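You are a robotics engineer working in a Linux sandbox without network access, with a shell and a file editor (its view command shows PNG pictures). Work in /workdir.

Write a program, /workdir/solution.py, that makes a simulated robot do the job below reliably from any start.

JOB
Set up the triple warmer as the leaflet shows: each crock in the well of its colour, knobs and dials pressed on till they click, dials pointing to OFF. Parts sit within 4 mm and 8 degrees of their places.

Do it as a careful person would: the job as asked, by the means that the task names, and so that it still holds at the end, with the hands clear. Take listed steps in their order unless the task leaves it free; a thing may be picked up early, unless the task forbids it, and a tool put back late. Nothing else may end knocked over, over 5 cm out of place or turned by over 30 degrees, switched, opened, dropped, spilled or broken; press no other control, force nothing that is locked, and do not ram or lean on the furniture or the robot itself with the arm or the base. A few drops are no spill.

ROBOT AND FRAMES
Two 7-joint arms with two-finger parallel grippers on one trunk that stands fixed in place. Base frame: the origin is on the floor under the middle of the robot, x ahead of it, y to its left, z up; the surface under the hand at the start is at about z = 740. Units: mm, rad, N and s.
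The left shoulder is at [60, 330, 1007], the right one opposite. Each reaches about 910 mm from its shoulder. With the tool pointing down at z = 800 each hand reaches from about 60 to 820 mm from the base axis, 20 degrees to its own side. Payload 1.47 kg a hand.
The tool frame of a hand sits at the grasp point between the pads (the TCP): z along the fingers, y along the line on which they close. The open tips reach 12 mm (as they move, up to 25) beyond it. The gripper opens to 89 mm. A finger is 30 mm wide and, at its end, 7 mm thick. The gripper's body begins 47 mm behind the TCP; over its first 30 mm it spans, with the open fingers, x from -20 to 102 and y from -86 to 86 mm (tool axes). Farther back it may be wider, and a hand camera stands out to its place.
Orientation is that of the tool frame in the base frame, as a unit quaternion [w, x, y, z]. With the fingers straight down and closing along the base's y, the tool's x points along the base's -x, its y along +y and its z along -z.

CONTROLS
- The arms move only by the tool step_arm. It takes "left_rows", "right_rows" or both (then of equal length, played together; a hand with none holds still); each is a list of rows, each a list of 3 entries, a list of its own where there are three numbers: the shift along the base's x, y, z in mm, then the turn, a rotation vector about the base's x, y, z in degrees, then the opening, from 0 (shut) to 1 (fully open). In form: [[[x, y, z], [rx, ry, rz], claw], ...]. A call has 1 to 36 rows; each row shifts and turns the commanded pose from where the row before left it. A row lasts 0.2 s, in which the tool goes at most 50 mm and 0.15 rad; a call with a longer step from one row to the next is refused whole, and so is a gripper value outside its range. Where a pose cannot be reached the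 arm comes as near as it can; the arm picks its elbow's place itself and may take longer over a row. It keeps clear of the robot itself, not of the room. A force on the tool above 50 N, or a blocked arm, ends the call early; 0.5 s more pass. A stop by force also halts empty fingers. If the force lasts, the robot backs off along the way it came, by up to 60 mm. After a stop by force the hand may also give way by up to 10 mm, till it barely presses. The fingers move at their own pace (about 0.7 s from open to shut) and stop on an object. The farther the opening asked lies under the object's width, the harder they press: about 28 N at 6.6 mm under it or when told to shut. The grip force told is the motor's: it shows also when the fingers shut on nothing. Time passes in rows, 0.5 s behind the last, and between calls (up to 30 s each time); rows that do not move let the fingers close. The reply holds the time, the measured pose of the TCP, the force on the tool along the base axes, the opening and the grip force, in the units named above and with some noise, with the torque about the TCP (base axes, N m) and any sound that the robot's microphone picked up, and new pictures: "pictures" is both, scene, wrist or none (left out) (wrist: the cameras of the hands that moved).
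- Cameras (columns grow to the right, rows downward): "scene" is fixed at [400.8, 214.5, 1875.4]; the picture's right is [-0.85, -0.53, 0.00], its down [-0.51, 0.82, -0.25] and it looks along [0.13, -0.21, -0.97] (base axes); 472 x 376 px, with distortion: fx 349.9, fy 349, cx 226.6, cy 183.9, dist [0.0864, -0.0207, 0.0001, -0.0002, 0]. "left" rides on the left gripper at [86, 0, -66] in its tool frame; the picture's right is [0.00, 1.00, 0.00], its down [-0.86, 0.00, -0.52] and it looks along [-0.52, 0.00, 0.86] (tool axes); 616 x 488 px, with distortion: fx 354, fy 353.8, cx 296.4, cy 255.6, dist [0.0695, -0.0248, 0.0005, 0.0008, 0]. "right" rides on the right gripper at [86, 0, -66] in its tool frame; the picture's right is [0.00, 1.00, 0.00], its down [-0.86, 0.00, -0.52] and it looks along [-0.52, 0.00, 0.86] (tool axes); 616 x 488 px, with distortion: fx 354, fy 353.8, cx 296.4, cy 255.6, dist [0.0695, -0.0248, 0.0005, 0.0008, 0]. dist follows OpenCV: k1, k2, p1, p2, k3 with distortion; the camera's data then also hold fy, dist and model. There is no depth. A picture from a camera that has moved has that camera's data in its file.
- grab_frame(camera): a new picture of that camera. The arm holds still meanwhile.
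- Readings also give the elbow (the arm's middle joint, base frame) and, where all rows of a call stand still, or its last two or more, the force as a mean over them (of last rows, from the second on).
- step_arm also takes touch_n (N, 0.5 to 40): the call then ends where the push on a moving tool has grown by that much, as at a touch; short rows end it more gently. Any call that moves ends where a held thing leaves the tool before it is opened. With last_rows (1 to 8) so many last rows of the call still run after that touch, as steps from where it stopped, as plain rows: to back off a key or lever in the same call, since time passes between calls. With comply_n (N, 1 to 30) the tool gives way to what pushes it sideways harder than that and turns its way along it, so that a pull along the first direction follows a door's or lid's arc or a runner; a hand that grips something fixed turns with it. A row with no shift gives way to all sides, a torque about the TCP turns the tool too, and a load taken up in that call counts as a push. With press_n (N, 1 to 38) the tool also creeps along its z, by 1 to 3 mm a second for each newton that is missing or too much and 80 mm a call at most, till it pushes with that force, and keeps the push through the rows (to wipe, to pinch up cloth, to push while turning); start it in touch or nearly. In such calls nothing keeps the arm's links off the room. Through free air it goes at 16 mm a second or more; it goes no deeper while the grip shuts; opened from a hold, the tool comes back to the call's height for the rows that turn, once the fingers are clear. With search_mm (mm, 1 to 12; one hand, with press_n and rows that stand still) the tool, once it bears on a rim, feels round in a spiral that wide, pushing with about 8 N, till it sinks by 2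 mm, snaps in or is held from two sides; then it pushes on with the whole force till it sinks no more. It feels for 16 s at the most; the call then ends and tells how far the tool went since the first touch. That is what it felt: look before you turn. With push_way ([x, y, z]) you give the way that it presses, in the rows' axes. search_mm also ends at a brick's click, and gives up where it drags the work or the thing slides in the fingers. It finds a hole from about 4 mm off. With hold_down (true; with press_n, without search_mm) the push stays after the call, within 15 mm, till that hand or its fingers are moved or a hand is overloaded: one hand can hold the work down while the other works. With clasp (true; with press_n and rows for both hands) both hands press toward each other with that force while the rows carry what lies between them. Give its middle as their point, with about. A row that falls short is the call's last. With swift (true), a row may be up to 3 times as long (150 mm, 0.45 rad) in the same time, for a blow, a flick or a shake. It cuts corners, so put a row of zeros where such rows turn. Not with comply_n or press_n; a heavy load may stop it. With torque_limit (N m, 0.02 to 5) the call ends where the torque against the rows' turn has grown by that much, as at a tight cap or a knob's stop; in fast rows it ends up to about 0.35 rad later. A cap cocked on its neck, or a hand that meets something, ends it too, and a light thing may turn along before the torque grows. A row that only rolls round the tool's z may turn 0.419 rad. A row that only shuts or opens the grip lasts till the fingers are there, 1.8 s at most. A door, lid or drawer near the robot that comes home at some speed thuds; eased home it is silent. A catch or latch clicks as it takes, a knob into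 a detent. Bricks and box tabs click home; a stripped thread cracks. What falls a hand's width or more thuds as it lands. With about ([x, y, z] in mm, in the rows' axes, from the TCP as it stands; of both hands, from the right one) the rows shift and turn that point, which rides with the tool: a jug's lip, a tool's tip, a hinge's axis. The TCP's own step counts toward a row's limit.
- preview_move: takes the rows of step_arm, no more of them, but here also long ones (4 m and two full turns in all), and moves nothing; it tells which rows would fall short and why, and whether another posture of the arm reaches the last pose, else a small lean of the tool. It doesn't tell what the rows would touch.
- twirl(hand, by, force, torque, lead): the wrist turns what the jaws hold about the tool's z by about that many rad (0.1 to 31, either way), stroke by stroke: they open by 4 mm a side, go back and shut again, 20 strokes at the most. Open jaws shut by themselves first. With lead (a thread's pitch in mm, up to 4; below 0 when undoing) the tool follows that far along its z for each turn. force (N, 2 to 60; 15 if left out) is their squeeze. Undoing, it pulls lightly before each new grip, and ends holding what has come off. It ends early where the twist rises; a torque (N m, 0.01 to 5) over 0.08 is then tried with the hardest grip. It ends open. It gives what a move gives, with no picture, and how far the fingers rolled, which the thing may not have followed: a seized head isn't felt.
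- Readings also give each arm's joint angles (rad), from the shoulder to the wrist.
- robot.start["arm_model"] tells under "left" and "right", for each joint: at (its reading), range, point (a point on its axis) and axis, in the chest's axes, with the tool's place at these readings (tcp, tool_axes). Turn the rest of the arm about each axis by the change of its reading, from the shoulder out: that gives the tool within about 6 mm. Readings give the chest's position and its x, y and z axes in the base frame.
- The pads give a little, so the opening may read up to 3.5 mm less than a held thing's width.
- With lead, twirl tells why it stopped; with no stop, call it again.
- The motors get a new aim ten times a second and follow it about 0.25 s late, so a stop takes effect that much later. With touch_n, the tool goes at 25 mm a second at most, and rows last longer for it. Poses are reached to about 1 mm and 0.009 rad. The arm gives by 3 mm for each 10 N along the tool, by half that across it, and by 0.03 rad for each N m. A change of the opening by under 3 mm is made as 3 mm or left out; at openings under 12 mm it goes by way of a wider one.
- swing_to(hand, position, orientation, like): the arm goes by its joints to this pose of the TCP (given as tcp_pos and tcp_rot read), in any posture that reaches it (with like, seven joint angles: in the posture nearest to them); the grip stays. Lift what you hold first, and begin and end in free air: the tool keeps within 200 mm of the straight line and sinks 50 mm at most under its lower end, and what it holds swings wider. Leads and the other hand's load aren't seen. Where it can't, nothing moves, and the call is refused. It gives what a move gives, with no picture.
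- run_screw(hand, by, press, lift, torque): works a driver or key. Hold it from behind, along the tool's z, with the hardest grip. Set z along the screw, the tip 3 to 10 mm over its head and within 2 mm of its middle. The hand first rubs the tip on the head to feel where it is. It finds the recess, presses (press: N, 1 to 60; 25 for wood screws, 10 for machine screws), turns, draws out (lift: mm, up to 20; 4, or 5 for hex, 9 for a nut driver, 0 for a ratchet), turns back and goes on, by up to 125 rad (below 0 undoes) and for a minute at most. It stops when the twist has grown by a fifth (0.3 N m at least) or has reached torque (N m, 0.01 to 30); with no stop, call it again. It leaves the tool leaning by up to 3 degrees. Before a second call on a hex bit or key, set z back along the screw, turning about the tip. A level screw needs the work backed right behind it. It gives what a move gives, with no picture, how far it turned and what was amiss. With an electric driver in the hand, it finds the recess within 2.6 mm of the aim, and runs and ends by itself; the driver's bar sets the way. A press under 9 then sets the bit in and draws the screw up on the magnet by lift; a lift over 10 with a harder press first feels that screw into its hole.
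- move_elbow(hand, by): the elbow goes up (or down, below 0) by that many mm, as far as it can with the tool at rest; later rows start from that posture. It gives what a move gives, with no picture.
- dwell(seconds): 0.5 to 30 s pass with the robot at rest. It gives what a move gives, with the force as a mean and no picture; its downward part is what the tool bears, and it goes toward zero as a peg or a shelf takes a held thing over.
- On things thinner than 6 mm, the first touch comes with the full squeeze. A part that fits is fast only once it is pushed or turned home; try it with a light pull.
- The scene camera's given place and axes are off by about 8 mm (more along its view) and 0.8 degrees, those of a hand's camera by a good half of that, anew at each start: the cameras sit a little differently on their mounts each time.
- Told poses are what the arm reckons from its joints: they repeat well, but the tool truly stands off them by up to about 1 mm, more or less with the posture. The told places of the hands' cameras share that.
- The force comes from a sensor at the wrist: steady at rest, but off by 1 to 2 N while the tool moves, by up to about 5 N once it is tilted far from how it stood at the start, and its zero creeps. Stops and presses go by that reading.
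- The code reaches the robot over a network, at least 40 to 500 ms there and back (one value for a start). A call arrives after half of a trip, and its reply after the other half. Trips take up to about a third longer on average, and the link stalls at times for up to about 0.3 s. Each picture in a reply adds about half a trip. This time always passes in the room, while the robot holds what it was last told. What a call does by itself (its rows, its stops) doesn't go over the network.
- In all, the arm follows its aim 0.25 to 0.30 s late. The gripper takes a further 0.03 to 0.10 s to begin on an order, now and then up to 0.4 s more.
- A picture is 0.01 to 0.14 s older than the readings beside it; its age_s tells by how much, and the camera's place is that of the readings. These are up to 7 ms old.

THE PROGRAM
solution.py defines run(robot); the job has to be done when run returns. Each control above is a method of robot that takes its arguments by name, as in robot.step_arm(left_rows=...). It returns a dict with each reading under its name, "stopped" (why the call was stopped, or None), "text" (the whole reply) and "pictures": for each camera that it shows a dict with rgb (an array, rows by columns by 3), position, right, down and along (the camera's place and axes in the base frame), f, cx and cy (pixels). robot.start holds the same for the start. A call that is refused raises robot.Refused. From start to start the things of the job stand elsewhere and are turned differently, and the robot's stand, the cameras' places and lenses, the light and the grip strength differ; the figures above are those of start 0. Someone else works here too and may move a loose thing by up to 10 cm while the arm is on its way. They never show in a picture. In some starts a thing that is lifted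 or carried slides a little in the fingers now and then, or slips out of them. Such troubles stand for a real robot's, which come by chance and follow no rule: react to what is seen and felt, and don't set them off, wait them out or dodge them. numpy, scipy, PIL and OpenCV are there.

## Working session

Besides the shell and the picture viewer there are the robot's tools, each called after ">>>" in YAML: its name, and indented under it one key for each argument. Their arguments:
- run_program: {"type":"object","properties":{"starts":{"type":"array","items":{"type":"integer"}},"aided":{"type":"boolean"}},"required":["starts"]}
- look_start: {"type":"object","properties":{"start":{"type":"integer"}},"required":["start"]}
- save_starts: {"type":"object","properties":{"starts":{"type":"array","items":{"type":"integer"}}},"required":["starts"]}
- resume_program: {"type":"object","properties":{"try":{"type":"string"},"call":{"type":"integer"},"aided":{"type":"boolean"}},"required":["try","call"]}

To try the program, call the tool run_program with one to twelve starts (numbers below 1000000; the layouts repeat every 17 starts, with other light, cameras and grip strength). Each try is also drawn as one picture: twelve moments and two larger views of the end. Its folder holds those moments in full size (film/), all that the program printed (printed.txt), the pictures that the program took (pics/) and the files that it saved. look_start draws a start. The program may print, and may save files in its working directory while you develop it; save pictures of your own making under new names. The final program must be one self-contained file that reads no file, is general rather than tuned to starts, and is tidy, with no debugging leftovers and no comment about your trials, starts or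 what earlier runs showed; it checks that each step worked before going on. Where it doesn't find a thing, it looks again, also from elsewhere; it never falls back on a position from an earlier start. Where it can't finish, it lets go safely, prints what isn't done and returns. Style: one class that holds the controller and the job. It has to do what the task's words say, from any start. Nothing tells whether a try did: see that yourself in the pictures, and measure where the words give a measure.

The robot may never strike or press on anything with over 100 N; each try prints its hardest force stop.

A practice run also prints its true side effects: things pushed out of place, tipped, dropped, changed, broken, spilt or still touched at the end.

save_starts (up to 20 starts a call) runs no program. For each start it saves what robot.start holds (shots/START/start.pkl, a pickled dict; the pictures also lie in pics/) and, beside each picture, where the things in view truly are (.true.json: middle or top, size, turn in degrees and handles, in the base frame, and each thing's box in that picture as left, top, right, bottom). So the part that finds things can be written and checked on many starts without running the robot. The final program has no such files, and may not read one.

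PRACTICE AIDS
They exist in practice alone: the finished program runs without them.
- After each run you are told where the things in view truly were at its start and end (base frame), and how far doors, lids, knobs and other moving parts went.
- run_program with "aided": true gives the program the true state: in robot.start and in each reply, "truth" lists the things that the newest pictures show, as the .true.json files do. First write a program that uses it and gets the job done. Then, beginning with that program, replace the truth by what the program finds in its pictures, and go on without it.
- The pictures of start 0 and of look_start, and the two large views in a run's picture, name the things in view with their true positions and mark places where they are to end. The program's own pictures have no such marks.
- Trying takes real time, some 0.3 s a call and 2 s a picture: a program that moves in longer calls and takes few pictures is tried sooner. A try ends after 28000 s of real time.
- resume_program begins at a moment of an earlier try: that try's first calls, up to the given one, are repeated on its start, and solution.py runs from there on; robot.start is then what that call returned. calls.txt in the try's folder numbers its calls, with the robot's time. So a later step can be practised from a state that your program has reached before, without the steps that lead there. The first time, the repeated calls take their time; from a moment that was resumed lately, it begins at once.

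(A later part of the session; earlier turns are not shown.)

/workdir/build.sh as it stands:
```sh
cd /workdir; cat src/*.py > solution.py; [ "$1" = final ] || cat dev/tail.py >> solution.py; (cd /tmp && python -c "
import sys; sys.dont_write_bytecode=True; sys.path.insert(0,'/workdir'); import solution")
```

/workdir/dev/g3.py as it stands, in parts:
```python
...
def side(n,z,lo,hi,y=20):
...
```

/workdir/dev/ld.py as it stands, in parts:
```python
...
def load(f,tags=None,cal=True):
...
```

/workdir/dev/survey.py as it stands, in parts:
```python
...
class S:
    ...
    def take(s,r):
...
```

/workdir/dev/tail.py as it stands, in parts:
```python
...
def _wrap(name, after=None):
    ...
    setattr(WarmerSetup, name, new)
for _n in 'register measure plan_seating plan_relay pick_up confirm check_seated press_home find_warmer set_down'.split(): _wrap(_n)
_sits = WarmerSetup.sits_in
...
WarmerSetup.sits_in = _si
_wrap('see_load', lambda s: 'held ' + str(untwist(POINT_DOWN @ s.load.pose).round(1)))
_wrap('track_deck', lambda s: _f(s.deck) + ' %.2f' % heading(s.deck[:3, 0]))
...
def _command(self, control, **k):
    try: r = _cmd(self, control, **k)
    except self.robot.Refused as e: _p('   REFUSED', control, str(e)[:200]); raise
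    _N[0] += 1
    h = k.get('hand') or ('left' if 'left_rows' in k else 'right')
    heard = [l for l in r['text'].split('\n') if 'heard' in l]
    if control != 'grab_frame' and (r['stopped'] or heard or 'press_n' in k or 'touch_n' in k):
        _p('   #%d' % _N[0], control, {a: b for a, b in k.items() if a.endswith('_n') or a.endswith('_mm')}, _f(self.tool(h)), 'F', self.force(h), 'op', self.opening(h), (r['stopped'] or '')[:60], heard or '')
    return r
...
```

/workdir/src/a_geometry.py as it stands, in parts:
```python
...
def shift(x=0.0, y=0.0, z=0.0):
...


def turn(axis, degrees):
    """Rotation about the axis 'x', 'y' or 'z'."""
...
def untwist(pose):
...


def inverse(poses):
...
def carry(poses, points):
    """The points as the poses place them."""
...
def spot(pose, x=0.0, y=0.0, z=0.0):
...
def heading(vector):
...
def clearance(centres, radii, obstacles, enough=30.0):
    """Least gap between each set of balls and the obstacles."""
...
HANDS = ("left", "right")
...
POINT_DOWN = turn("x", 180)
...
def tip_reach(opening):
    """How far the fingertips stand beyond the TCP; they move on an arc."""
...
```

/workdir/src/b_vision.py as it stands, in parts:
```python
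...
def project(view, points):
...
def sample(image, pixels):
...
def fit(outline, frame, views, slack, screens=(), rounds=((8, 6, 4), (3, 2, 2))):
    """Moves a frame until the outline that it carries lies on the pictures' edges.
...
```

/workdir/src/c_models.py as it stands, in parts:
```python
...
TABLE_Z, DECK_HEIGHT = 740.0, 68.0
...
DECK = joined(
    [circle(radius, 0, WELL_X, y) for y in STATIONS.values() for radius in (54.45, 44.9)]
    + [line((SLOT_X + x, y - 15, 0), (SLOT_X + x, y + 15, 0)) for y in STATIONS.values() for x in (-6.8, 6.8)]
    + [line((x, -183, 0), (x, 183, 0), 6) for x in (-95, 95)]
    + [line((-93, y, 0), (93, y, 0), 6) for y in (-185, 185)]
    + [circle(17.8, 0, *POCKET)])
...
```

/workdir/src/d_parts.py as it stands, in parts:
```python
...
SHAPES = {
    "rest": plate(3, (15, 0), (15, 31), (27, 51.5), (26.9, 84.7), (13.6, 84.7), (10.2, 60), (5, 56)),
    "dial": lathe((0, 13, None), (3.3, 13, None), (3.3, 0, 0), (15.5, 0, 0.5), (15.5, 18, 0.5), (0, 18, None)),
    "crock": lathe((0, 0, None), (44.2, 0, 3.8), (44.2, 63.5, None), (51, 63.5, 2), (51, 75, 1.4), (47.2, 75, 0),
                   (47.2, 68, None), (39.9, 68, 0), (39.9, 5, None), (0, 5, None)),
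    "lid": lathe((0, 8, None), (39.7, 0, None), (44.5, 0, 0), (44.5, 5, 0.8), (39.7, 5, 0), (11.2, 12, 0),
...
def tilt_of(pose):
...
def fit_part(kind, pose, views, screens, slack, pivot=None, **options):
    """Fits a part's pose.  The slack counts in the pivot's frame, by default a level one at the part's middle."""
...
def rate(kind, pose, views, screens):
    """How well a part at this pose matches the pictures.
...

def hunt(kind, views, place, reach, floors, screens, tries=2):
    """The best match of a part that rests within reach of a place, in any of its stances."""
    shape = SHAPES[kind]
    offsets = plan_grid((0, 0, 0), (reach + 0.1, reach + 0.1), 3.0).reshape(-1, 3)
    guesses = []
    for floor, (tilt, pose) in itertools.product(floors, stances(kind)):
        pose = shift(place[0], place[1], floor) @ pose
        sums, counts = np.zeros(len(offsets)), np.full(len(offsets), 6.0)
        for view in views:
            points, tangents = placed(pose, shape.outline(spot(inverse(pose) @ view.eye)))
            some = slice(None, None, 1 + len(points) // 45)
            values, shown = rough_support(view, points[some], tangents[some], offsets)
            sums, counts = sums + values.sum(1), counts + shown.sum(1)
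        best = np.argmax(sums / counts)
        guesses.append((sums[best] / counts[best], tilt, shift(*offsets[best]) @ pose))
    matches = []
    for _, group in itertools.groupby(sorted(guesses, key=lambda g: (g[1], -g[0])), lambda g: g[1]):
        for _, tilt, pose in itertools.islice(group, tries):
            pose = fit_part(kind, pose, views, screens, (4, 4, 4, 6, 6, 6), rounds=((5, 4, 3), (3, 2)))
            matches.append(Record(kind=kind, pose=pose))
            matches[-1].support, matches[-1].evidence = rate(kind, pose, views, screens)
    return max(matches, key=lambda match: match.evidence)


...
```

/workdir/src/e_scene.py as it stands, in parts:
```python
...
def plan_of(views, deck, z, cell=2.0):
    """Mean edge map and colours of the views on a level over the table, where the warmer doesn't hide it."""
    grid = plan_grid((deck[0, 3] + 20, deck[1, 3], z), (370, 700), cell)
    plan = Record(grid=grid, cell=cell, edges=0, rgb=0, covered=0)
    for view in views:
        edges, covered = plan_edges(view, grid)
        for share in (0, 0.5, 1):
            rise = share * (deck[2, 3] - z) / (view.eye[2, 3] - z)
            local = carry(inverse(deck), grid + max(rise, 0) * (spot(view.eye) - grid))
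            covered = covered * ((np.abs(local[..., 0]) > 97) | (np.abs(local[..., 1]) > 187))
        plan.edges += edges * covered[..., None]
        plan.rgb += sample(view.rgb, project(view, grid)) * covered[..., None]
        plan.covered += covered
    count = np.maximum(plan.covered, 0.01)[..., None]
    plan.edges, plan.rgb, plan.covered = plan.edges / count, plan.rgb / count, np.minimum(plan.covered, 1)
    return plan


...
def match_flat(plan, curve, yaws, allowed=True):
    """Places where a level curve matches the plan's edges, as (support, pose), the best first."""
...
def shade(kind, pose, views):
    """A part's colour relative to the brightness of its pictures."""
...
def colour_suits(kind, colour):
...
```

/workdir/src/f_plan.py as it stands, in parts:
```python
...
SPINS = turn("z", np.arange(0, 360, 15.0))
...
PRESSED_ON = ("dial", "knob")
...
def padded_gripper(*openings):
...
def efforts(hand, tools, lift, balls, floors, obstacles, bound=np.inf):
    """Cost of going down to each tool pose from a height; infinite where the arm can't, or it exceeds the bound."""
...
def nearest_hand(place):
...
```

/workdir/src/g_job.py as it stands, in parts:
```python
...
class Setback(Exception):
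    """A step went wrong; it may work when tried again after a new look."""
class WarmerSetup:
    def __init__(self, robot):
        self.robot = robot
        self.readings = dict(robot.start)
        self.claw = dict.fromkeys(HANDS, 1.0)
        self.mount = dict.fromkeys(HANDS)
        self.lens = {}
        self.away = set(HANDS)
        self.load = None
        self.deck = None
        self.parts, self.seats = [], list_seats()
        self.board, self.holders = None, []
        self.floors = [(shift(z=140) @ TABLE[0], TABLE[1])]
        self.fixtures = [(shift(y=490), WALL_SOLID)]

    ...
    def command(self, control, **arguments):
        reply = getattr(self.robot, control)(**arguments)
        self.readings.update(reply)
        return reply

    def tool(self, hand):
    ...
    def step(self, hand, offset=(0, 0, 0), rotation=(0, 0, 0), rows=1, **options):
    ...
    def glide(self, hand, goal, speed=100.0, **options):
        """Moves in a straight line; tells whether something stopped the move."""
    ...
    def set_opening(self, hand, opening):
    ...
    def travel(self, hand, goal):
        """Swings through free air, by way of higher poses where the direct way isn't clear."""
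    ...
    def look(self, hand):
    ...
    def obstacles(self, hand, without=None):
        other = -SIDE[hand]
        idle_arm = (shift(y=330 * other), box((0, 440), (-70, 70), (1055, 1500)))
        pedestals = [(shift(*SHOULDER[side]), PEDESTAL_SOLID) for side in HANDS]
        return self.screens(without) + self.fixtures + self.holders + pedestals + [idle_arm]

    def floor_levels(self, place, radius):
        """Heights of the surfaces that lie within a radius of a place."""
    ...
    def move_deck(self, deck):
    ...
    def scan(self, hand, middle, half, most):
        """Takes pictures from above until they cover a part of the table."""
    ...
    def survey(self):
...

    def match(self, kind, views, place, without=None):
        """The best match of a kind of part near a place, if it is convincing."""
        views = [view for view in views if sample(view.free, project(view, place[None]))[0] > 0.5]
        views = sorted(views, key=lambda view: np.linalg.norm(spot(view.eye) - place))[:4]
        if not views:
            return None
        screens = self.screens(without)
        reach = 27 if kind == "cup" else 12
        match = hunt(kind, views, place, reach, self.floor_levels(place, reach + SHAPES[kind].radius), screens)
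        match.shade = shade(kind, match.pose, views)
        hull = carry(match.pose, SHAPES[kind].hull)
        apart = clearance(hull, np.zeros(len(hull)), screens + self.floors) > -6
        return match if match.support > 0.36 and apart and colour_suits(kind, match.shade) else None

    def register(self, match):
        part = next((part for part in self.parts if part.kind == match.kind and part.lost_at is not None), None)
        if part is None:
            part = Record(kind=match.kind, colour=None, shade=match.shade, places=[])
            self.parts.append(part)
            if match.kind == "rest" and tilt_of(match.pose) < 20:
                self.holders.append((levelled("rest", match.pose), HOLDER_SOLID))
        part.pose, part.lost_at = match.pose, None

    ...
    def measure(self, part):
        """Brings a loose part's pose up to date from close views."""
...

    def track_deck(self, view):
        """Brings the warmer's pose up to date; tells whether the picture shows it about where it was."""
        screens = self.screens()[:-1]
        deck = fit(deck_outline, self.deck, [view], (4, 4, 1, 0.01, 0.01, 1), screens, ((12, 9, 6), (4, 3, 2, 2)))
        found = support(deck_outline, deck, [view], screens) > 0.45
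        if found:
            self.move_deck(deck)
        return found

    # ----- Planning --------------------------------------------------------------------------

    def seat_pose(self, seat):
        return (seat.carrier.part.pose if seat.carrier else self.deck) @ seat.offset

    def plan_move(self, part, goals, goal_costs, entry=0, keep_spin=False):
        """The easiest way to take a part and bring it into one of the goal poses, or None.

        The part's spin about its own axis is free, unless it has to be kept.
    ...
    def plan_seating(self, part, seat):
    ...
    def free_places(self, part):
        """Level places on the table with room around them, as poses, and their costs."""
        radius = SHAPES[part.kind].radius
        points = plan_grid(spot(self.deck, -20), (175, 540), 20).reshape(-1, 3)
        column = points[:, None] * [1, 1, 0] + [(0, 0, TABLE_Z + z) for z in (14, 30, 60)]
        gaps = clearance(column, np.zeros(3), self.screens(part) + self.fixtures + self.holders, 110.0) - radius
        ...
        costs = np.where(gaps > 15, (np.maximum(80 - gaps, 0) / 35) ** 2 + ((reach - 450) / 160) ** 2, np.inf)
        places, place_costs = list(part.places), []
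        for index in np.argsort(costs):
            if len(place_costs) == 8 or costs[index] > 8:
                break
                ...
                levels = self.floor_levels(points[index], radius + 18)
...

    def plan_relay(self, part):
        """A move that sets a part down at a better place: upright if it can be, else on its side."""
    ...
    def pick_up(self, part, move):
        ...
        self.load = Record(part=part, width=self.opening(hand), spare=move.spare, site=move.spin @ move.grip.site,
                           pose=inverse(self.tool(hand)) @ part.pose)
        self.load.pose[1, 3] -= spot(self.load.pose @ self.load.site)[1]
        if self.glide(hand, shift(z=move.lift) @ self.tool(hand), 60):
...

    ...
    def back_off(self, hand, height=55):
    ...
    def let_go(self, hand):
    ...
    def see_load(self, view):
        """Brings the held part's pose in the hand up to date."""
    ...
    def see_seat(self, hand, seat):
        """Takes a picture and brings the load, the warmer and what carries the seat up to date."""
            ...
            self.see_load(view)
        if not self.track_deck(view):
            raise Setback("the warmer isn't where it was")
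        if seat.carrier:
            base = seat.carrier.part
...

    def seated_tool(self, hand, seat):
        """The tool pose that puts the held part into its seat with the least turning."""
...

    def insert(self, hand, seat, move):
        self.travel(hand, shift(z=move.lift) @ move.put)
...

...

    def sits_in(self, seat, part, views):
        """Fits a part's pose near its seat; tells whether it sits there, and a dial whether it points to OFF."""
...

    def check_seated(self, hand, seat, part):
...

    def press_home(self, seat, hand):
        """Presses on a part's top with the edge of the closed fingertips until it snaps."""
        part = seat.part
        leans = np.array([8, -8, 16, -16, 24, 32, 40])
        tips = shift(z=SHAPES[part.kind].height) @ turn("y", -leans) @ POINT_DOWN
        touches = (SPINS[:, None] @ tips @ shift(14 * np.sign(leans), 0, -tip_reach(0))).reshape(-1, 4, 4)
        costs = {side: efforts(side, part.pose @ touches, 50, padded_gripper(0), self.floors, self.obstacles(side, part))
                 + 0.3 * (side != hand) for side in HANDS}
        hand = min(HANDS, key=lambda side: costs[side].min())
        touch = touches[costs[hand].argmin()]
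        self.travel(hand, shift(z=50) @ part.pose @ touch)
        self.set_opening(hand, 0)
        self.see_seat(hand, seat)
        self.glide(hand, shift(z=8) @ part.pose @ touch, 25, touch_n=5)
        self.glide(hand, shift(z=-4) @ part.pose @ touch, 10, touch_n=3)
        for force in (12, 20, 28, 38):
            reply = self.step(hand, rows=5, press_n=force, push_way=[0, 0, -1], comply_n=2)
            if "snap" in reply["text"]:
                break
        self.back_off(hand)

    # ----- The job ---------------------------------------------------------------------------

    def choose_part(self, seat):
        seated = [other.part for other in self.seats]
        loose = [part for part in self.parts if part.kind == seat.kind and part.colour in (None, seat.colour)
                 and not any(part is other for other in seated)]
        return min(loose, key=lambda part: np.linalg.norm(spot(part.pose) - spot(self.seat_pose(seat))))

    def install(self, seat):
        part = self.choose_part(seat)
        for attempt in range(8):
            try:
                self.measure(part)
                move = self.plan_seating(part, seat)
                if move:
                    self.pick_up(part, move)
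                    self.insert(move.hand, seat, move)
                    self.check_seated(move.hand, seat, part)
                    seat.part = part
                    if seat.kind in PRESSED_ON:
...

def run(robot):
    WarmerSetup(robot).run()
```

```bash
cd /workdir && sed -n '20,$p' runs/013_start1/log.txt | grep -v "track_deck" | cut -c1-170 | tail -n +151 | grep -v "touch_n': 5} .*op [0-9.]*  $" | grep -v "pick_up\|confirm"
```

```text
   #369 step_arm {'touch_n': 5} <518.6 111.0 870.6 t179.4 h-29> F [ 0.4 -0.2  0.3] op 12.9 stopped in row 7 (right hand): the force on the tool changed 
   sits_in [view117] True [ 0.   0.2  0.  -0.   0.  90.4] 0.76
540 #372 check_seated right red lid lid<518.9 111.2 829.8 t0.1 h47> ->   cpu0.1
547 #378 measure lid<606.1 -387.4 749.3 t0.0 h-0> ->   cpu0.3
547 #378 plan_seating lid<606.1 -387.4 749.3 t0.0 h-0> cream lid -> move(right c0.2 lean0 w13 sp14 pick<606.1 -387.4 787.5 t180.0 h-90> put<518.7 -8.5 867.7 t180.0 h0>)  
565 #389 see_load view121 ->  held [  0.5  -0.2 -40.2  -0.3  -0.1  90. ] cpu0.1
568 #391 see_load view122 ->  held [  0.9   0.  -39.8  -0.9  -1.3  90. ] cpu0.1
   #393 step_arm {'touch_n': 5} <519.1 -8.8 870.0 t178.7 h0> F [ 0.2 -0.3  0.3] op 12.9 stopped in row 7 (right hand): the force on the tool changed 
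   sits_in [view123] True [ 0.4 -0.1  0.   0.   0.  89.9] 0.73
574 #396 check_seated right cream lid lid<519.1 -8.8 829.6 t0.1 h90> ->   cpu0.1
580 #401 measure lid<395.0 -453.9 748.8 t6.7 h0> ->   cpu0.3
580 #401 plan_seating lid<395.0 -453.9 748.8 t6.7 h0> green lid -> move(right c0.4 lean0 w13 sp14 pick<395.7 -458.3 786.8 t173.3 h30> put<518.3 -128.4 868.0 t180.0 h-59>)
596 #411 see_load view127 ->  held [ -0.1   0.3 -39.9   0.2  -1.5 -29.9] cpu0.1
599 #413 see_load view128 ->  held [  0.1   0.3 -39.    0.4  -2.2 -29.9] cpu0.1
   #415 step_arm {'touch_n': 5} <518.2 -129.6 869.1 t177.8 h-59> F [ 0.5 -0.6  0.4] op 12.9 stopped in row 8 (right hand): the force on the tool changed 
   sits_in [view129] True [ 0.   0.2 -0.   0.  -0.  90.3] 0.71
605 #418 check_seated right green lid lid<518.1 -128.4 829.5 t0.1 h-89> ->   cpu0.1
610 #423 measure knob<380.0 -246.1 748.4 t0.0 h0> ->   cpu0.3
610 #423 plan_seating knob<380.0 -246.1 748.4 t0.0 h0> red knob -> move(left c0.2 lean10 w30 sp14 pick<380.0 -244.1 782.2 t170.0 h-90> put<519.3 113.2 877.4 t170.0 h-103>
627 #434 see_load view133 ->  held [ -2.5   0.3 -31.3   7.9   8.3  89.8] cpu0.0
630 #436 see_load view134 ->  held [ -3.    0.9 -31.    9.3   9.3  89.7] cpu0.1
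   #438 step_arm {'touch_n': 5} <518.9 115.7 887.1 t168.1 h-103> F [-0.6 -0.7  0.3] op 29.6 stopped in row 5 (left hand): the force on the tool changed  
634 #440 see_load view135 ->  held [ -2.2   0.9 -30.7   8.8   8.8  89.7] cpu0.1
636 #442 see_load view136 ->  held [ -2.7   0.6 -30.8   8.7   9.   89.7] cpu0.1
   #444 step_arm {'touch_n': 5} <518.8 115.7 877.6 t169.2 h-103> F [-0.4 -0.6  0.9] op 29.6 stopped in row 10 (left hand): the force on the tool changed 
   sits_in [view137] True [  0.3   0.1   0.   -0.    0.  -60. ] 0.62
642 #447 check_seated left red knob knob<519.0 113.5 844.6 t0.2 h-13> ->   cpu0.1
   #452 step_arm {'touch_n': 3} <519.8 103.5 898.5 t172.1 h-88> F [-0.7 -0.4  1.1] op 0.0 stopped in row 6 (left hand): the force on the tool changed  
   #453 step_arm {'press_n': 12, 'comply_n': 2} <520.2 103.0 898.0 t172.2 h-88> F [-2.5  0.3 12.3] op 0.0  
   #454 step_arm {'press_n': 20, 'comply_n': 2} <520.3 102.8 897.7 t173.0 h-88> F [-2.5 -0.3 18.9] op 0.0  
   #455 step_arm {'press_n': 28, 'comply_n': 2} <520.4 102.5 896.5 t173.9 h-88> F [-4.   0.2 27.1] op 0.0  ['heard: snap']
656 #456 press_home red knob left ->   cpu0.1
662 #461 measure knob<378.8 -297.9 748.6 t0.0 h-0> ->   cpu0.3
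662 #461 plan_seating knob<378.8 -297.9 748.6 t0.0 h-0> cream knob -> move(right c0.2 lean-10 w30 sp14 pick<380.8 -297.9 782.4 t170.0 h-0> put<517.8 -6.3 878.1 t170.1 h13
676 #471 see_load view142 ->  held [  3.1  -0.1 -32.5   0.1  -7.1  -0. ] cpu0.1
678 #473 see_load view143 ->  held [  3.2  -0.2 -32.7  -0.   -7.   -0. ] cpu0.1
   #475 step_arm {'touch_n': 5} <518.3 -8.0 878.2 t173.0 h135> F [ 0.3 -0.5  0.6] op 29.6 stopped in row 10 (right hand): the force on the tool change 
   sits_in [view144] True [-0.1 -0.5  0.   0.   0.  44.8] 0.60
685 #478 check_seated right cream knob knob<519.7 -8.9 843.4 t0.1 h135> ->   cpu0.1
   #483 step_arm {'touch_n': 3} <512.8 -2.1 898.1 t172.2 h-45> F [ 0.1 -0.2  0.4] op 0.0 stopped in row 7 (right hand): the force on the tool changed 
   #484 step_arm {'press_n': 12, 'comply_n': 2} <513.1 -1.4 897.7 t172.6 h-45> F [-1.4 -1.8 11.4] op 0.0  
   #485 step_arm {'press_n': 20, 'comply_n': 2} <513.2 -1.4 897.2 t173.3 h-45> F [-2.  -1.6 18.4] op 0.0  
   #486 step_arm {'press_n': 28, 'comply_n': 2} <512.0 -0.8 896.1 t174.5 h-45> F [-1.1  0.  25.1] op 0.0  ['heard: snap']
702 #487 press_home cream knob right ->   cpu0.2
708 #492 measure knob<555.0 -482.4 738.1 t0.0 h-0> ->   cpu0.4
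708 #492 plan_seating knob<555.0 -482.4 738.1 t0.0 h-0> green knob -> move(right c0.1 lean0 w30 sp14 pick<555.0 -482.4 772.0 t180.0 h-90> put<518.4 -128.6 877.3 t179.9 h-
720 #501 see_load view149 ->  held [  2.1   0.5 -32.    2.2   2.   90. ] cpu0.1
723 #503 see_load view150 ->  held [  2.5   0.6 -31.4   1.9   1.6  90. ] cpu0.1
   #505 step_arm {'touch_n': 5} <516.4 -125.8 877.6 t177.5 h-59> F [ 0.3 -0.4  0.5] op 29.6 stopped in row 9 (right hand): the force on the tool changed 
   sits_in [view151] True [ -0.    0.    0.   -0.   -0.  119.8] 0.57
730 #508 check_seated right green knob knob<518.1 -127.8 844.0 t0.1 h31> ->   cpu0.1
   #513 step_arm {'touch_n': 3} <521.5 -137.8 898.2 t172.3 h106> F [ 0.2 -0.4  0.3] op 0.0 stopped in row 6 (right hand): the force on the tool changed 
   #514 step_arm {'press_n': 12, 'comply_n': 2} <522.2 -137.8 897.8 t172.5 h106> F [-2.4 -1.8 12.4] op 0.0  
   #515 step_arm {'press_n': 20, 'comply_n': 2} <522.5 -137.9 897.4 t173.0 h106> F [-1.4 -1.5 19.4] op 0.0  
   #516 step_arm {'press_n': 28, 'comply_n': 2} <522.0 -138.3 896.4 t173.9 h106> F [-1.2 -1.7 26. ] op 0.0  ['heard: snap']
746 #517 press_home green knob right ->   cpu0.1
751 #521 measure cup<368.1 -132.0 749.3 t0.0 h-0> ->   cpu0.5
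751 #521 plan_seating cup<368.1 -132.0 749.3 t0.0 h-0> cup -> move(left c0.0 lean0 w34 sp14 pick<368.1 -132.0 808.6 t180.0 h-135> put<443.0 -68.0 841.1 t180.0 h-0>)  cpu0
769 #532 see_load view156 ->  held [  1.9   0.7 -57.6   0.4   0.1 135. ] cpu0.1
772 #534 see_load view157 ->  held [  2.6   0.9 -57.3   0.2  -0.2 135. ] cpu0.1
   #536 step_arm {'touch_n': 5} <440.6 -67.9 841.3 t179.9 h-0> F [-0.7 -0.7  1. ] op 33.7 stopped in row 15 (left hand): the force on the tool changed 
   sits_in [view158] True [ -0.1  -0.    0.   -0.   -0.  134.8] 0.74
779 #539 check_seated left cup cup<443.1 -67.6 783.3 t0.0 h135> ->   cpu0.1
cpu 36.517118192
```

```bash
cd /workdir && python - <<'E'
p='src/g_job.py'; s=open(p).read()
def rep(a,b,c=1):
    global s
    assert a in s, a
    s=s.replace(a,b,c)
def between(a,b,new):
    global s
    i=s.index(a); j=s.index(b,i); s=s[:i]+new+s[j:]
rep('''        self.board, self.holders = None, []
''','''        self.board, self.holders, self.reserved = None, [], []
        self.snapped = False
''')
rep('''        self.readings.update(reply)
''','''        self.readings.update(reply)
        self.snapped |= "heard: snap" in reply["text"]
''')
rep("self.fixtures + self.holders + pedestals + [idle_arm]","self.fixtures + self.holders + self.reserved + pedestals + [idle_arm]")
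between('    def match(self','    def register','''    def match(self, kind, views, place, known=None):
        """The best match of a kind of part near a place, if it is convincing; known is a part thought to be there."""
        views = [view for view in views if sample(view.free, project(view, place[None]))[0] > 0.5]
        views = sorted(views, key=lambda view: np.linalg.norm(spot(view.eye) - place))[:4]
        if not views:
            return None
        screens = self.screens(known)
        reach = 27 if kind == "cup" else 12
        match = hunt(kind, views, place, reach, self.floor_levels(place, reach + SHAPES[kind].radius), screens)
        match.shade = shade(kind, match.pose, views)
        hull = carry(match.pose, SHAPES[kind].hull)
        apart = clearance(hull, np.zeros(len(hull)), screens + self.floors) > -6
        matches = [match] if apart and (known or colour_suits(kind, match.shade)) else []
        if known:
            matches.append(refined(kind, known.pose, views, screens))
        return max((match for match in matches if match.support > 0.36), key=lambda match: match.evidence, default=None)

''')
rep("places=[])","places=[], setbacks=0)")
rep('''    # ----- Planning ---''','''    def find_deck_again(self):
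        views = self.scan(nearest_hand(spot(self.deck)), spot(self.deck), (150, 240), 4)
        yaws = heading(self.deck[:3, 0]) + np.arange(-40, 41, 1.5)
        for _, deck in match_flat(plan_of(views, self.deck, self.deck[2, 3]), DECK, yaws)[:3]:
            deck = fit(deck_outline, deck, views, (4, 4, 1, 0.01, 0.01, 1))
            if support(deck_outline, deck, views) > 0.35:
                self.move_deck(deck)
                self.deck_lost = False
                return
        raise Setback("the warmer wasn't found again")

    # ----- Planning ---''')
rep("        self.deck = None\n","        self.deck, self.deck_lost = None, False\n")
between('''    def track_deck''','''    def find_deck_again''','''    def track_deck(self, view):
        """Brings the warmer's pose up to date from a picture that should show it."""
        screens = self.screens()[:-1]
        deck = fit(deck_outline, self.deck, [view], (4, 4, 1, 0.01, 0.01, 1), screens, ((12, 9, 6), (4, 3, 2, 2)))
        self.deck_lost = support(deck_outline, deck, [view], screens) < 0.45
        if self.deck_lost:
            raise Setback("the warmer isn't where it was")
        self.move_deck(deck)

''')
rep('''        if not self.track_deck(view):
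            raise Setback("the warmer isn't where it was")
''','''        self.track_deck(view)
''')
rep('''        places, place_costs = list(part.places), []
''','''        x, y, _ = carry(inverse(self.deck), points).T
        costs[(x > 70) & (np.abs(y) < 290)] = np.inf
        places, place_costs = list(part.places), []
''')
rep('''                           pose=inverse(self.tool(hand)) @ part.pose)
''','''                           pose=inverse(self.tool(hand)) @ part.pose, hand=hand, origin=part.pose)
''')
between('    def insert(self','    def sits_in','''    def lower(self, hand, goal):
        """Lowers the held part until it touches; tells whether it got down to the goal."""
        self.glide(hand, shift(z=-5) @ goal, 12, touch_n=4)
        return self.tool(hand)[2, 3] - goal[2, 3] < 3.5

    def insert(self, hand, seat, move):
        """Lowers the held part into its seat; where it lands on the rim, it is tried a little to each side."""
        self.travel(hand, shift(z=move.lift) @ move.put)
        for radius in (0, 1.2, 2.4):
            for height in (seat.entry + 9, seat.entry + 4):
                self.see_seat(hand, seat)
                self.glide(hand, shift(z=height) @ self.seated_tool(hand, seat), 25, touch_n=5)
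            for aside in [np.eye(4)] + [shift(*spot(turn("z", a), radius)) for a in range(0, 360, 60) if radius]:
                goal = aside @ self.seated_tool(hand, seat)
                self.glide(hand, shift(z=seat.entry + 2) @ goal, 25, touch_n=5)
                if self.lower(hand, goal):
                    self.let_go(hand)
                    return
                self.glide(hand, shift(z=seat.entry + 4) @ goal, 60)
            self.glide(hand, shift(z=seat.entry + 25) @ goal, 60)
        raise Setback(f"the {seat.name} doesn't go in")

    def set_down(self, goal):
        """Sets the held part down in this pose."""
        hand, part = self.load.hand, self.load.part
        self.travel(hand, shift(z=60) @ goal @ inverse(self.load.pose))
        self.see_load(self.look(hand))
        put = goal @ inverse(self.load.pose)
        self.glide(hand, shift(z=12) @ put, 25, touch_n=4)
        self.glide(hand, shift(z=-3 if tilt_of(goal) < 45 else 0) @ put, 10, touch_n=3)
        part.places.append(spot(goal))
        self.let_go(hand)

    def put_back(self):
        """Frees the hand of its part: where the part came from, or else on whatever lies below."""
        hand = self.load.hand
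        try:
            self.set_down(self.load.origin)
        except Setback as setback:
            print("While putting a part back:", setback)
            if self.load:
                self.glide(hand, shift(z=TABLE_Z - self.tool(hand)[2, 3]) @ self.tool(hand), 25, touch_n=3)
                self.let_go(hand)

''')
between('    def press_home','def run(robot)','''    def press_home(self, seat, hand):
        """Presses on a part's top with the edge of the closed fingertips until it snaps."""
        part = seat.part
        leans = np.array([8, -8, 16, -16, 24, 32, 40])
        tips = shift(z=SHAPES[part.kind].height) @ turn("y", -leans) @ POINT_DOWN
        touches = (SPINS[:, None] @ tips @ shift(14 * np.sign(leans), 0, -tip_reach(0))).reshape(-1, 4, 4)
        costs = {side: efforts(side, part.pose @ touches, 50, padded_gripper(0), self.floors, self.obstacles(side, part))
                 + 0.3 * (side != hand) for side in HANDS}
        hand = min(HANDS, key=lambda side: costs[side].min())
        touch = touches[costs[hand].argmin()]
        self.travel(hand, shift(z=50) @ part.pose @ touch)
        self.set_opening(hand, 0)
        self.see_seat(hand, seat)
        self.glide(hand, shift(z=8) @ part.pose @ touch, 25, touch_n=5)
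        self.glide(hand, shift(z=-4) @ part.pose @ touch, 10, touch_n=3)
        for force in (12, 20, 28, 34, 38):
            if not self.snapped:
                self.step(hand, rows=5, press_n=force, push_way=[0, 0, -1], comply_n=2)
        for _ in range(3):
            if not self.snapped and self.force(hand)[2] < 43:
                self.step(hand, (0, 0, -1), rows=3)
        self.back_off(hand)
        self.check_seated(hand, seat, part)
        if not self.snapped:
            raise Setback(f"the {seat.name} didn't click")

    # ----- The job ---------------------------------------------------------------------------

    def loose_parts(self):
        return [part for part in self.parts if not any(part is seat.part for seat in self.seats)]

    def relay(self, part):
        """Moves a part to a free place; tells whether there was a way."""
        move = self.plan_relay(part)
        if move:
            self.pick_up(part, move)
            self.set_down(move.put @ inverse(move.pick) @ self.load.origin)
        return bool(move)

    def effort_to_take(self, part):
        move = self.plan_move(part, part.pose[None], 0, keep_spin=True)
        return move.cost if move else np.inf

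    def gets_shut_in(self, part):
        """Whether the parts that are seated before this one will make it much harder to take."""
        earlier = itertools.takewhile(lambda seat: seat.kind != part.kind, self.seats)
        self.reserved = [(self.seat_pose(seat), SHAPES[seat.kind].solid) for seat in earlier if not seat.carrier]
        later, self.reserved = self.effort_to_take(part), []
        return later > 3 and later > self.effort_to_take(part) + 2

    def fetch_out(self, part):
        if self.gets_shut_in(part):
            self.measure(part)
            self.relay(part)

    def advance(self, seat):
        """Takes one step toward filling a seat; returns True once it is filled."""
        choice = [part for part in self.loose_parts() if part.kind == seat.kind and part.colour in (None, seat.colour)]
        part = min(choice, key=lambda part: (part.setbacks, np.linalg.norm(spot(part.pose) - spot(self.seat_pose(seat)))))
        part.setbacks += 1
        self.measure(part)
        move = self.plan_seating(part, seat)
        if move:
            self.pick_up(part, move)
            self.snapped = False
            self.insert(move.hand, seat, move)
            self.check_seated(move.hand, seat, part)
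            seat.part = part
            if seat.kind in PRESSED_ON and not self.snapped:
                self.press_home(seat, move.hand)
            return True
        if self.relay(part):
            part.setbacks -= 1
            return False
        others = [other for other in self.loose_parts() if other is not part and other.lost_at is None]
        neighbour = min(others, key=lambda other: np.linalg.norm(spot(other.pose) - spot(part.pose)), default=None)
        if neighbour and np.linalg.norm(spot(neighbour.pose) - spot(part.pose)) < 130:
            self.measure(neighbour)
            if self.relay(neighbour):
                return False
        raise Setback(f"there is no way to take the {part.kind}")

    def attempt(self, step, *arguments):
        """Runs a step and returns its result; after a setback it frees the hand and returns False."""
        try:
            if self.deck_lost:
                self.find_deck_again()
            return step(*arguments)
        except Setback as setback:
            print("Setback:", setback)
            if self.load:
                self.put_back()
            return False

    def install(self, seat):
        for _ in range(10):
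            if self.attempt(self.advance, seat):
                return
            seat.part = None
        raise Setback(f"gave up on the {seat.name}")

    def run(self):
        try:
            self.survey()
            for part in self.parts:
                self.attempt(self.fetch_out, part)
            for seat in self.seats:
                self.install(seat)
        except Setback as setback:
            print("Stopped:", setback)
        for hand in list(self.away):
            self.attempt(self.park, hand)
        undone = [seat.name for seat in self.seats if not seat.part]
        print("Not done: " + ", ".join(undone) if undone else "The warmer is set up.")


''')
open(p,'w').write(s)

p='src/d_parts.py'; s=open(p).read()
rep('''            pose = fit_part(kind, pose, views, screens, (4, 4, 4, 6, 6, 6), rounds=((5, 4, 3), (3, 2)))
            matches.append(Record(kind=kind, pose=pose))
            matches[-1].support, matches[-1].evidence = rate(kind, pose, views, screens)
''','''            matches.append(refined(kind, pose, views, screens))
''')
rep('''def hunt(kind''','''def refined(kind, pose, views, screens):
    """The match that a rough pose leads to."""
    pose = fit_part(kind, pose, views, screens, (4, 4, 4, 6, 6, 6), rounds=((5, 4, 3), (3, 2)))
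    support, evidence = rate(kind, pose, views, screens)
    return Record(kind=kind, pose=pose, support=support, evidence=evidence)


def hunt(kind''')
open(p,'w').write(s)

p='src/e_scene.py'; s=open(p).read()
rep('''        for share in (0, 0.5, 1):
            rise = share * (deck[2, 3] - z) / (view.eye[2, 3] - z)
            local = carry(inverse(deck), grid + max(rise, 0) * (spot(view.eye) - grid))
''','''        for share in (0, 0.5, 1) if z < deck[2, 3] else ():
            rise = share * (deck[2, 3] - z) / (view.eye[2, 3] - z)
            local = carry(inverse(deck), grid + rise * (spot(view.eye) - grid))
''')
open(p,'w').write(s)
p='dev/tail.py'; s=open(p).read()
rep("find_warmer set_down'","find_warmer set_down find_deck_again put_back gets_shut_in'")
rep("(r['stopped'] or heard or 'press_n' in k or 'touch_n' in k)","(r['stopped'] or heard or 'press_n' in k)")
rep("_wrap('see_load', lambda s: 'held ' + str(untwist(POINT_DOWN @ s.load.pose).round(1)))","""def _held(s):
    p = POINT_DOWN @ s.load.pose
    return 'held %s lean %.1f roll %.1f spin %.1f' % (p[:3, 3].round(1), np.degrees(np.arctan2(p[0, 2], p[2, 2])), np.degrees(np.arcsin(p[1, 2])), heading(p[:3, 0]))
_wrap('see_load', _held)""")
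open(p,'w').write(s)
E
sh build.sh; cat > dev/lg.sh <<'E'
# condensed log: sh dev/lg.sh 014_start2
grep -v "track_deck\|register\| confirm \| pick_up \|gets_shut_in.*False\|press_n\|check_seated\|press_home\|calibrate\|find_warmer" /workdir/runs/$1*/log.txt | sed 's/ cpu0\.[0-9]//; s/stopped in row \([0-9]*\).*/stop\1/; s/step_arm //' | cut -c1-${2:-200}
E
```

```text
(no output)
```

>>> run_program:
  starts: [2,3,4,5]

```text
start 2: the program ran to its end; ended at 1103 s after 702 calls; force stops 0; side effects: none; picture: runs/014_start2/film.png
truly, at the start (base frame, mm): triple warmer middle [605.0, -58.0, 780.0], turned -90.0 degrees; small red crock middle [405.0, 210.0, 787.0], turned -66.0 degrees; small lid middle [383.0, -455.0, 764.0], turned 147.0 degrees; lid rest middle [435.0, 67.0, 792.0], turned -90.0 degrees; small cream crock middle [747.0, 342.0, 783.0], turned 12.0 degrees; small lid middle [534.0, -316.0, 764.0], turned 84.0 degrees; lid rest middle [435.0, -18.0, 792.0], turned -90.0 degrees; small green crock middle [428.0, 431.0, 783.0], turned 10.0 degrees; small lid middle [627.0, -545.0, 760.0], turned 123.0 degrees; lid rest middle [435.0, -103.0, 792.0], turned -90.0 degrees; spoon cup middle [422.0, -283.0, 766.0], turned -180.0 degrees; lid knob middle [391.0, -301.0, 763.0], turned 91.0 degrees; grey dial middle [500.0, 341.0, 759.0], turned -104.0 degrees; lid knob middle [752.0, -436.0, 753.0], turned -101.0 degrees; grey dial middle [678.0, 433.0, 756.0], turned 51.0 degrees; lid knob middle [701.0, -353.0, 763.0], turned 176.0 degrees
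truly, at the end (base frame, mm): triple warmer middle [605.0, -58.0, 780.0], turned -90.0 degrees; small red crock middle [618.0, 63.0, 799.0], turned 37.0 degrees; small lid middle [618.0, -57.0, 844.0], turned 40.0 degrees; lid rest middle [684.0, 61.0, 831.0], turned -90.0 degrees; small cream crock middle [619.0, -57.0, 799.0], turned -28.0 degrees; small lid middle [617.0, 63.0, 844.0], turned 24.0 degrees; lid rest middle [686.0, -58.0, 830.0], turned -90.0 degrees; small green crock middle [617.0, -178.0, 799.0], turned -95.0 degrees; small lid middle [616.0, -179.0, 844.0], turned 46.0 degrees; lid rest middle [686.0, -177.0, 830.0], turned -91.0 degrees; spoon cup middle [543.0, -118.0, 814.0], turned -105.0 degrees; lid knob middle [618.0, -57.0, 858.0], turned 14.0 degrees; grey dial middle [536.0, -58.0, 817.0], turned -93.0 degrees; lid knob middle [616.0, -179.0, 858.0], turned -28.0 degrees; grey dial middle [536.0, 62.0, 817.0], turned -91.0 degrees; lid knob middle [617.0, 63.0, 858.0], turned -79.0 degrees
Setback: the fingers met something on the way to the dial
Setback: the fingers met something on the way to the dial
Setback: the fingers met something on the way to the dial
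Setback: the fingers met something on the way to the dial
Setback: the fingers met something on the way to the dial
Setback: the fingers met something on the way to the dial
Setback: the crock isn't where it was
The warmer is set up.

start 3: the program ran to its end; ended at 478 s after 350 calls; force stops 0; side effects: none; picture: runs/014_start3/film.png
truly, at the start (base frame, mm): triple warmer middle [503.0, -109.0, 780.0], turned -90.0 degrees; small red crock middle [314.0, 148.0, 787.0], turned -137.0 degrees; small lid middle [314.0, -456.0, 764.0], turned -178.0 degrees; lid rest middle [311.0, 9.0, 792.0], turned -88.0 degrees; small cream crock middle [588.0, 233.0, 787.0], turned 94.0 degrees; small lid middle [457.0, -387.0, 764.0], turned -90.0 degrees; lid rest middle [315.0, -76.0, 792.0], turned -88.0 degrees; small green crock middle [348.0, 375.0, 783.0], turned 14.0 degrees; small lid middle [650.0, -469.0, 760.0], turned 77.0 degrees; lid rest middle [319.0, -161.0, 792.0], turned -88.0 degrees; spoon cup middle [267.0, -344.0, 771.0], turned -92.0 degrees; lid knob middle [266.0, -549.0, 753.0], turned 166.0 degrees; grey dial middle [523.0, 373.0, 749.0], turned -42.0 degrees; lid knob middle [447.0, -612.0, 753.0], turned -95.0 degrees; grey dial middle [596.0, 370.0, 749.0], turned -28.0 degrees; lid knob middle [545.0, -516.0, 763.0], turned -23.0 degrees
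truly, at the end (base frame, mm): triple warmer middle [503.0, -109.0, 780.0], turned -90.0 degrees; small red crock middle [314.0, 148.0, 787.0], turned -137.0 degrees; small lid middle [314.0, -456.0, 764.0], turned -178.0 degrees; lid rest middle [584.0, -109.0, 830.0], turned -90.0 degrees; small cream crock middle [588.0, 233.0, 787.0], turned 94.0 degrees; small lid middle [457.0, -387.0, 764.0], turned -90.0 degrees; lid rest middle [584.0, 11.0, 830.0], turned -90.0 degrees; small green crock middle [348.0, 375.0, 783.0], turned 14.0 degrees; small lid middle [650.0, -469.0, 760.0], turned 77.0 degrees; lid rest middle [584.0, -229.0, 830.0], turned -90.0 degrees; spoon cup middle [267.0, -344.0, 771.0], turned -92.0 degrees; lid knob middle [266.0, -549.0, 753.0], turned 166.0 degrees; grey dial middle [523.0, 373.0, 749.0], turned -42.0 degrees; lid knob middle [447.0, -612.0, 753.0], turned -95.0 degrees; grey dial middle [596.0, 370.0, 749.0], turned -28.0 degrees; lid knob middle [545.0, -516.0, 763.0], turned -23.0 degrees
Setback: the rest isn't where it was
Setback: the rest isn't where it was
Setback: the fingers met something on the way to the dial
Setback: the fingers met something on the way to the dial
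Setback: the fingers met something on the way to the dial
Setback: the fingers met something on the way to the dial
Setback: the fingers met something on the way to the dial
Setback: the fingers met something on the way to the dial
Setback: the fingers met something on the way to the dial
Setback: the fingers met something on the way to the dial
Setback: the fingers met something on the way to the dial
Setback: the fingers met something on the way to the dial
Stopped: gave up on the cream dial
Not done: cream dial, red dial, green crock, cream crock, red crock, red lid, cream lid, green lid, red knob, cream knob, green knob, cup

start 4: the program ran to its end; ended at 344 s after 217 calls; force stops 0; side effects: none; picture: runs/014_start4/film.png
truly, at the start (base frame, mm): triple warmer middle [655.0, 92.0, 780.0], turned -90.0 degrees; small red crock middle [605.0, 377.0, 787.0], turned -90.0 degrees; small lid middle [545.0, -368.0, 764.0], turned -85.0 degrees; lid rest middle [468.0, 214.0, 792.0], turned -89.0 degrees; small cream crock middle [786.0, 477.0, 785.0], turned -28.0 degrees; small lid middle [615.0, -175.0, 764.0], turned -160.0 degrees; lid rest middle [469.0, 129.0, 792.0], turned -89.0 degrees; small green crock middle [501.0, 572.0, 783.0], turned 27.0 degrees; small lid middle [745.0, -285.0, 764.0], turned -3.0 degrees; lid rest middle [470.0, 44.0, 792.0], turned -89.0 degrees; spoon cup middle [455.0, -268.0, 781.0], turned -115.0 degrees; lid knob middle [474.0, -159.0, 763.0], turned 142.0 degrees; grey dial middle [650.0, 572.0, 749.0], turned 4.0 degrees; lid knob middle [420.0, -379.0, 753.0], turned 156.0 degrees; grey dial middle [758.0, 350.0, 759.0], turned 143.0 degrees; lid knob middle [789.0, -24.0, 753.0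], turned 2.0 degrees
truly, at the end (base frame, mm): triple warmer middle [655.0, 92.0, 780.0], turned -90.0 degrees; small red crock middle [605.0, 377.0, 787.0], turned -90.0 degrees; small lid middle [545.0, -368.0, 764.0], turned -85.0 degrees; lid rest middle [516.0, 218.0, 755.0], turned -97.0 degrees; small cream crock middle [786.0, 477.0, 785.0], turned -28.0 degrees; small lid middle [615.0, -175.0, 764.0], turned -160.0 degrees; lid rest middle [736.0, 92.0, 830.0], turned -90.0 degrees; small green crock middle [501.0, 572.0, 783.0], turned 27.0 degrees; small lid middle [745.0, -285.0, 764.0], turned -3.0 degrees; lid rest middle [736.0, -28.0, 830.0], turned -90.0 degrees; spoon cup middle [455.0, -268.0, 781.0], turned -115.0 degrees; lid knob middle [474.0, -159.0, 763.0], turned 142.0 degrees; grey dial middle [650.0, 572.0, 749.0], turned 4.0 degrees; lid knob middle [420.0, -379.0, 753.0], turned 156.0 degrees; grey dial middle [758.0, 350.0, 759.0], turned 143.0 degrees; lid knob middle [460.0, -48.0, 763.0], turned 107.0 degrees
Setback: the rest slipped out of the fingers
Setback: there is no way to take the rest
Setback: there is no way to take the rest
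Setback: there is no way to take the rest
Setback: there is no way to take the rest
Setback: there is no way to take the rest
Setback: there is no way to take the rest
Setback: there is no way to take the rest
Setback: there is no way to take the rest
Setback: there is no way to take the rest
Stopped: gave up on the red rest
Not done: red rest, green dial, cream dial, red dial, green crock, cream crock, red crock, red lid, cream lid, green lid, red knob, cream knob, green knob, cup

start 5: the program ran to its end; ended at 1268 s after 816 calls; force stops 0; side effects: none; picture: runs/014_start5/film.png
truly, at the start (base frame, mm): triple warmer middle [605.0, 92.0, 780.0], turned -90.0 degrees; small red crock middle [609.0, 372.0, 787.0], turned 159.0 degrees; small lid middle [425.0, -317.0, 764.0], turned 169.0 degrees; lid rest middle [420.0, 217.0, 792.0], turned -90.0 degrees; small cream crock middle [642.0, 598.0, 783.0], turned 162.0 degrees; small lid middle [588.0, -240.0, 764.0], turned 80.0 degrees; lid rest middle [420.0, 132.0, 792.0], turned -90.0 degrees; small green crock middle [455.0, 557.0, 787.0], turned 74.0 degrees; small lid middle [682.0, -366.0, 762.0], turned 89.0 degrees; lid rest middle [420.0, 47.0, 792.0], turned -90.0 degrees; spoon cup middle [386.0, -22.0, 781.0], turned -14.0 degrees; lid knob middle [596.0, -397.0, 753.0], turned -61.0 degrees; grey dial middle [401.0, 380.0, 759.0], turned 117.0 degrees; lid knob middle [450.0, -98.0, 755.0], turned -138.0 degrees; grey dial middle [718.0, 328.0, 755.0], turned 171.0 degrees; lid knob middle [682.0, -203.0, 763.0], turned -87.0 degrees
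truly, at the end (base frame, mm): triple warmer middle [605.0, 92.0, 780.0], turned -90.0 degrees; small red crock middle [619.0, 212.0, 799.0], turned 157.0 degrees; small lid middle [616.0, 90.0, 844.0], turned -58.0 degrees; lid rest middle [686.0, 211.0, 830.0], turned -90.0 degrees; small cream crock middle [616.0, 91.0, 799.0], turned 174.0 degrees; small lid middle [617.0, 212.0, 844.0], turned 49.0 degrees; lid rest middle [686.0, 92.0, 830.0], turned -90.0 degrees; small green crock middle [618.0, -28.0, 799.0], turned -101.0 degrees; small lid middle [617.0, -29.0, 844.0], turned -122.0 degrees; lid rest middle [686.0, -29.0, 830.0], turned -89.0 degrees; spoon cup middle [542.0, 32.0, 814.0], turned 126.0 degrees; lid knob middle [616.0, 90.0, 858.0], turned 67.0 degrees; grey dial middle [535.0, -28.0, 817.0], turned -93.0 degrees; lid knob middle [617.0, -29.0, 858.0], turned -31.0 degrees; lid knob middle [617.0, 212.0, 858.0], turned 18.0 degrees; grey dial middle [536.0, 92.0, 817.0], turned -97.0 degrees
Setback: the green dial doesn't go in
Setback: the knob isn't where it was
Setback: the left arm found no way
The warmer is set up.
```

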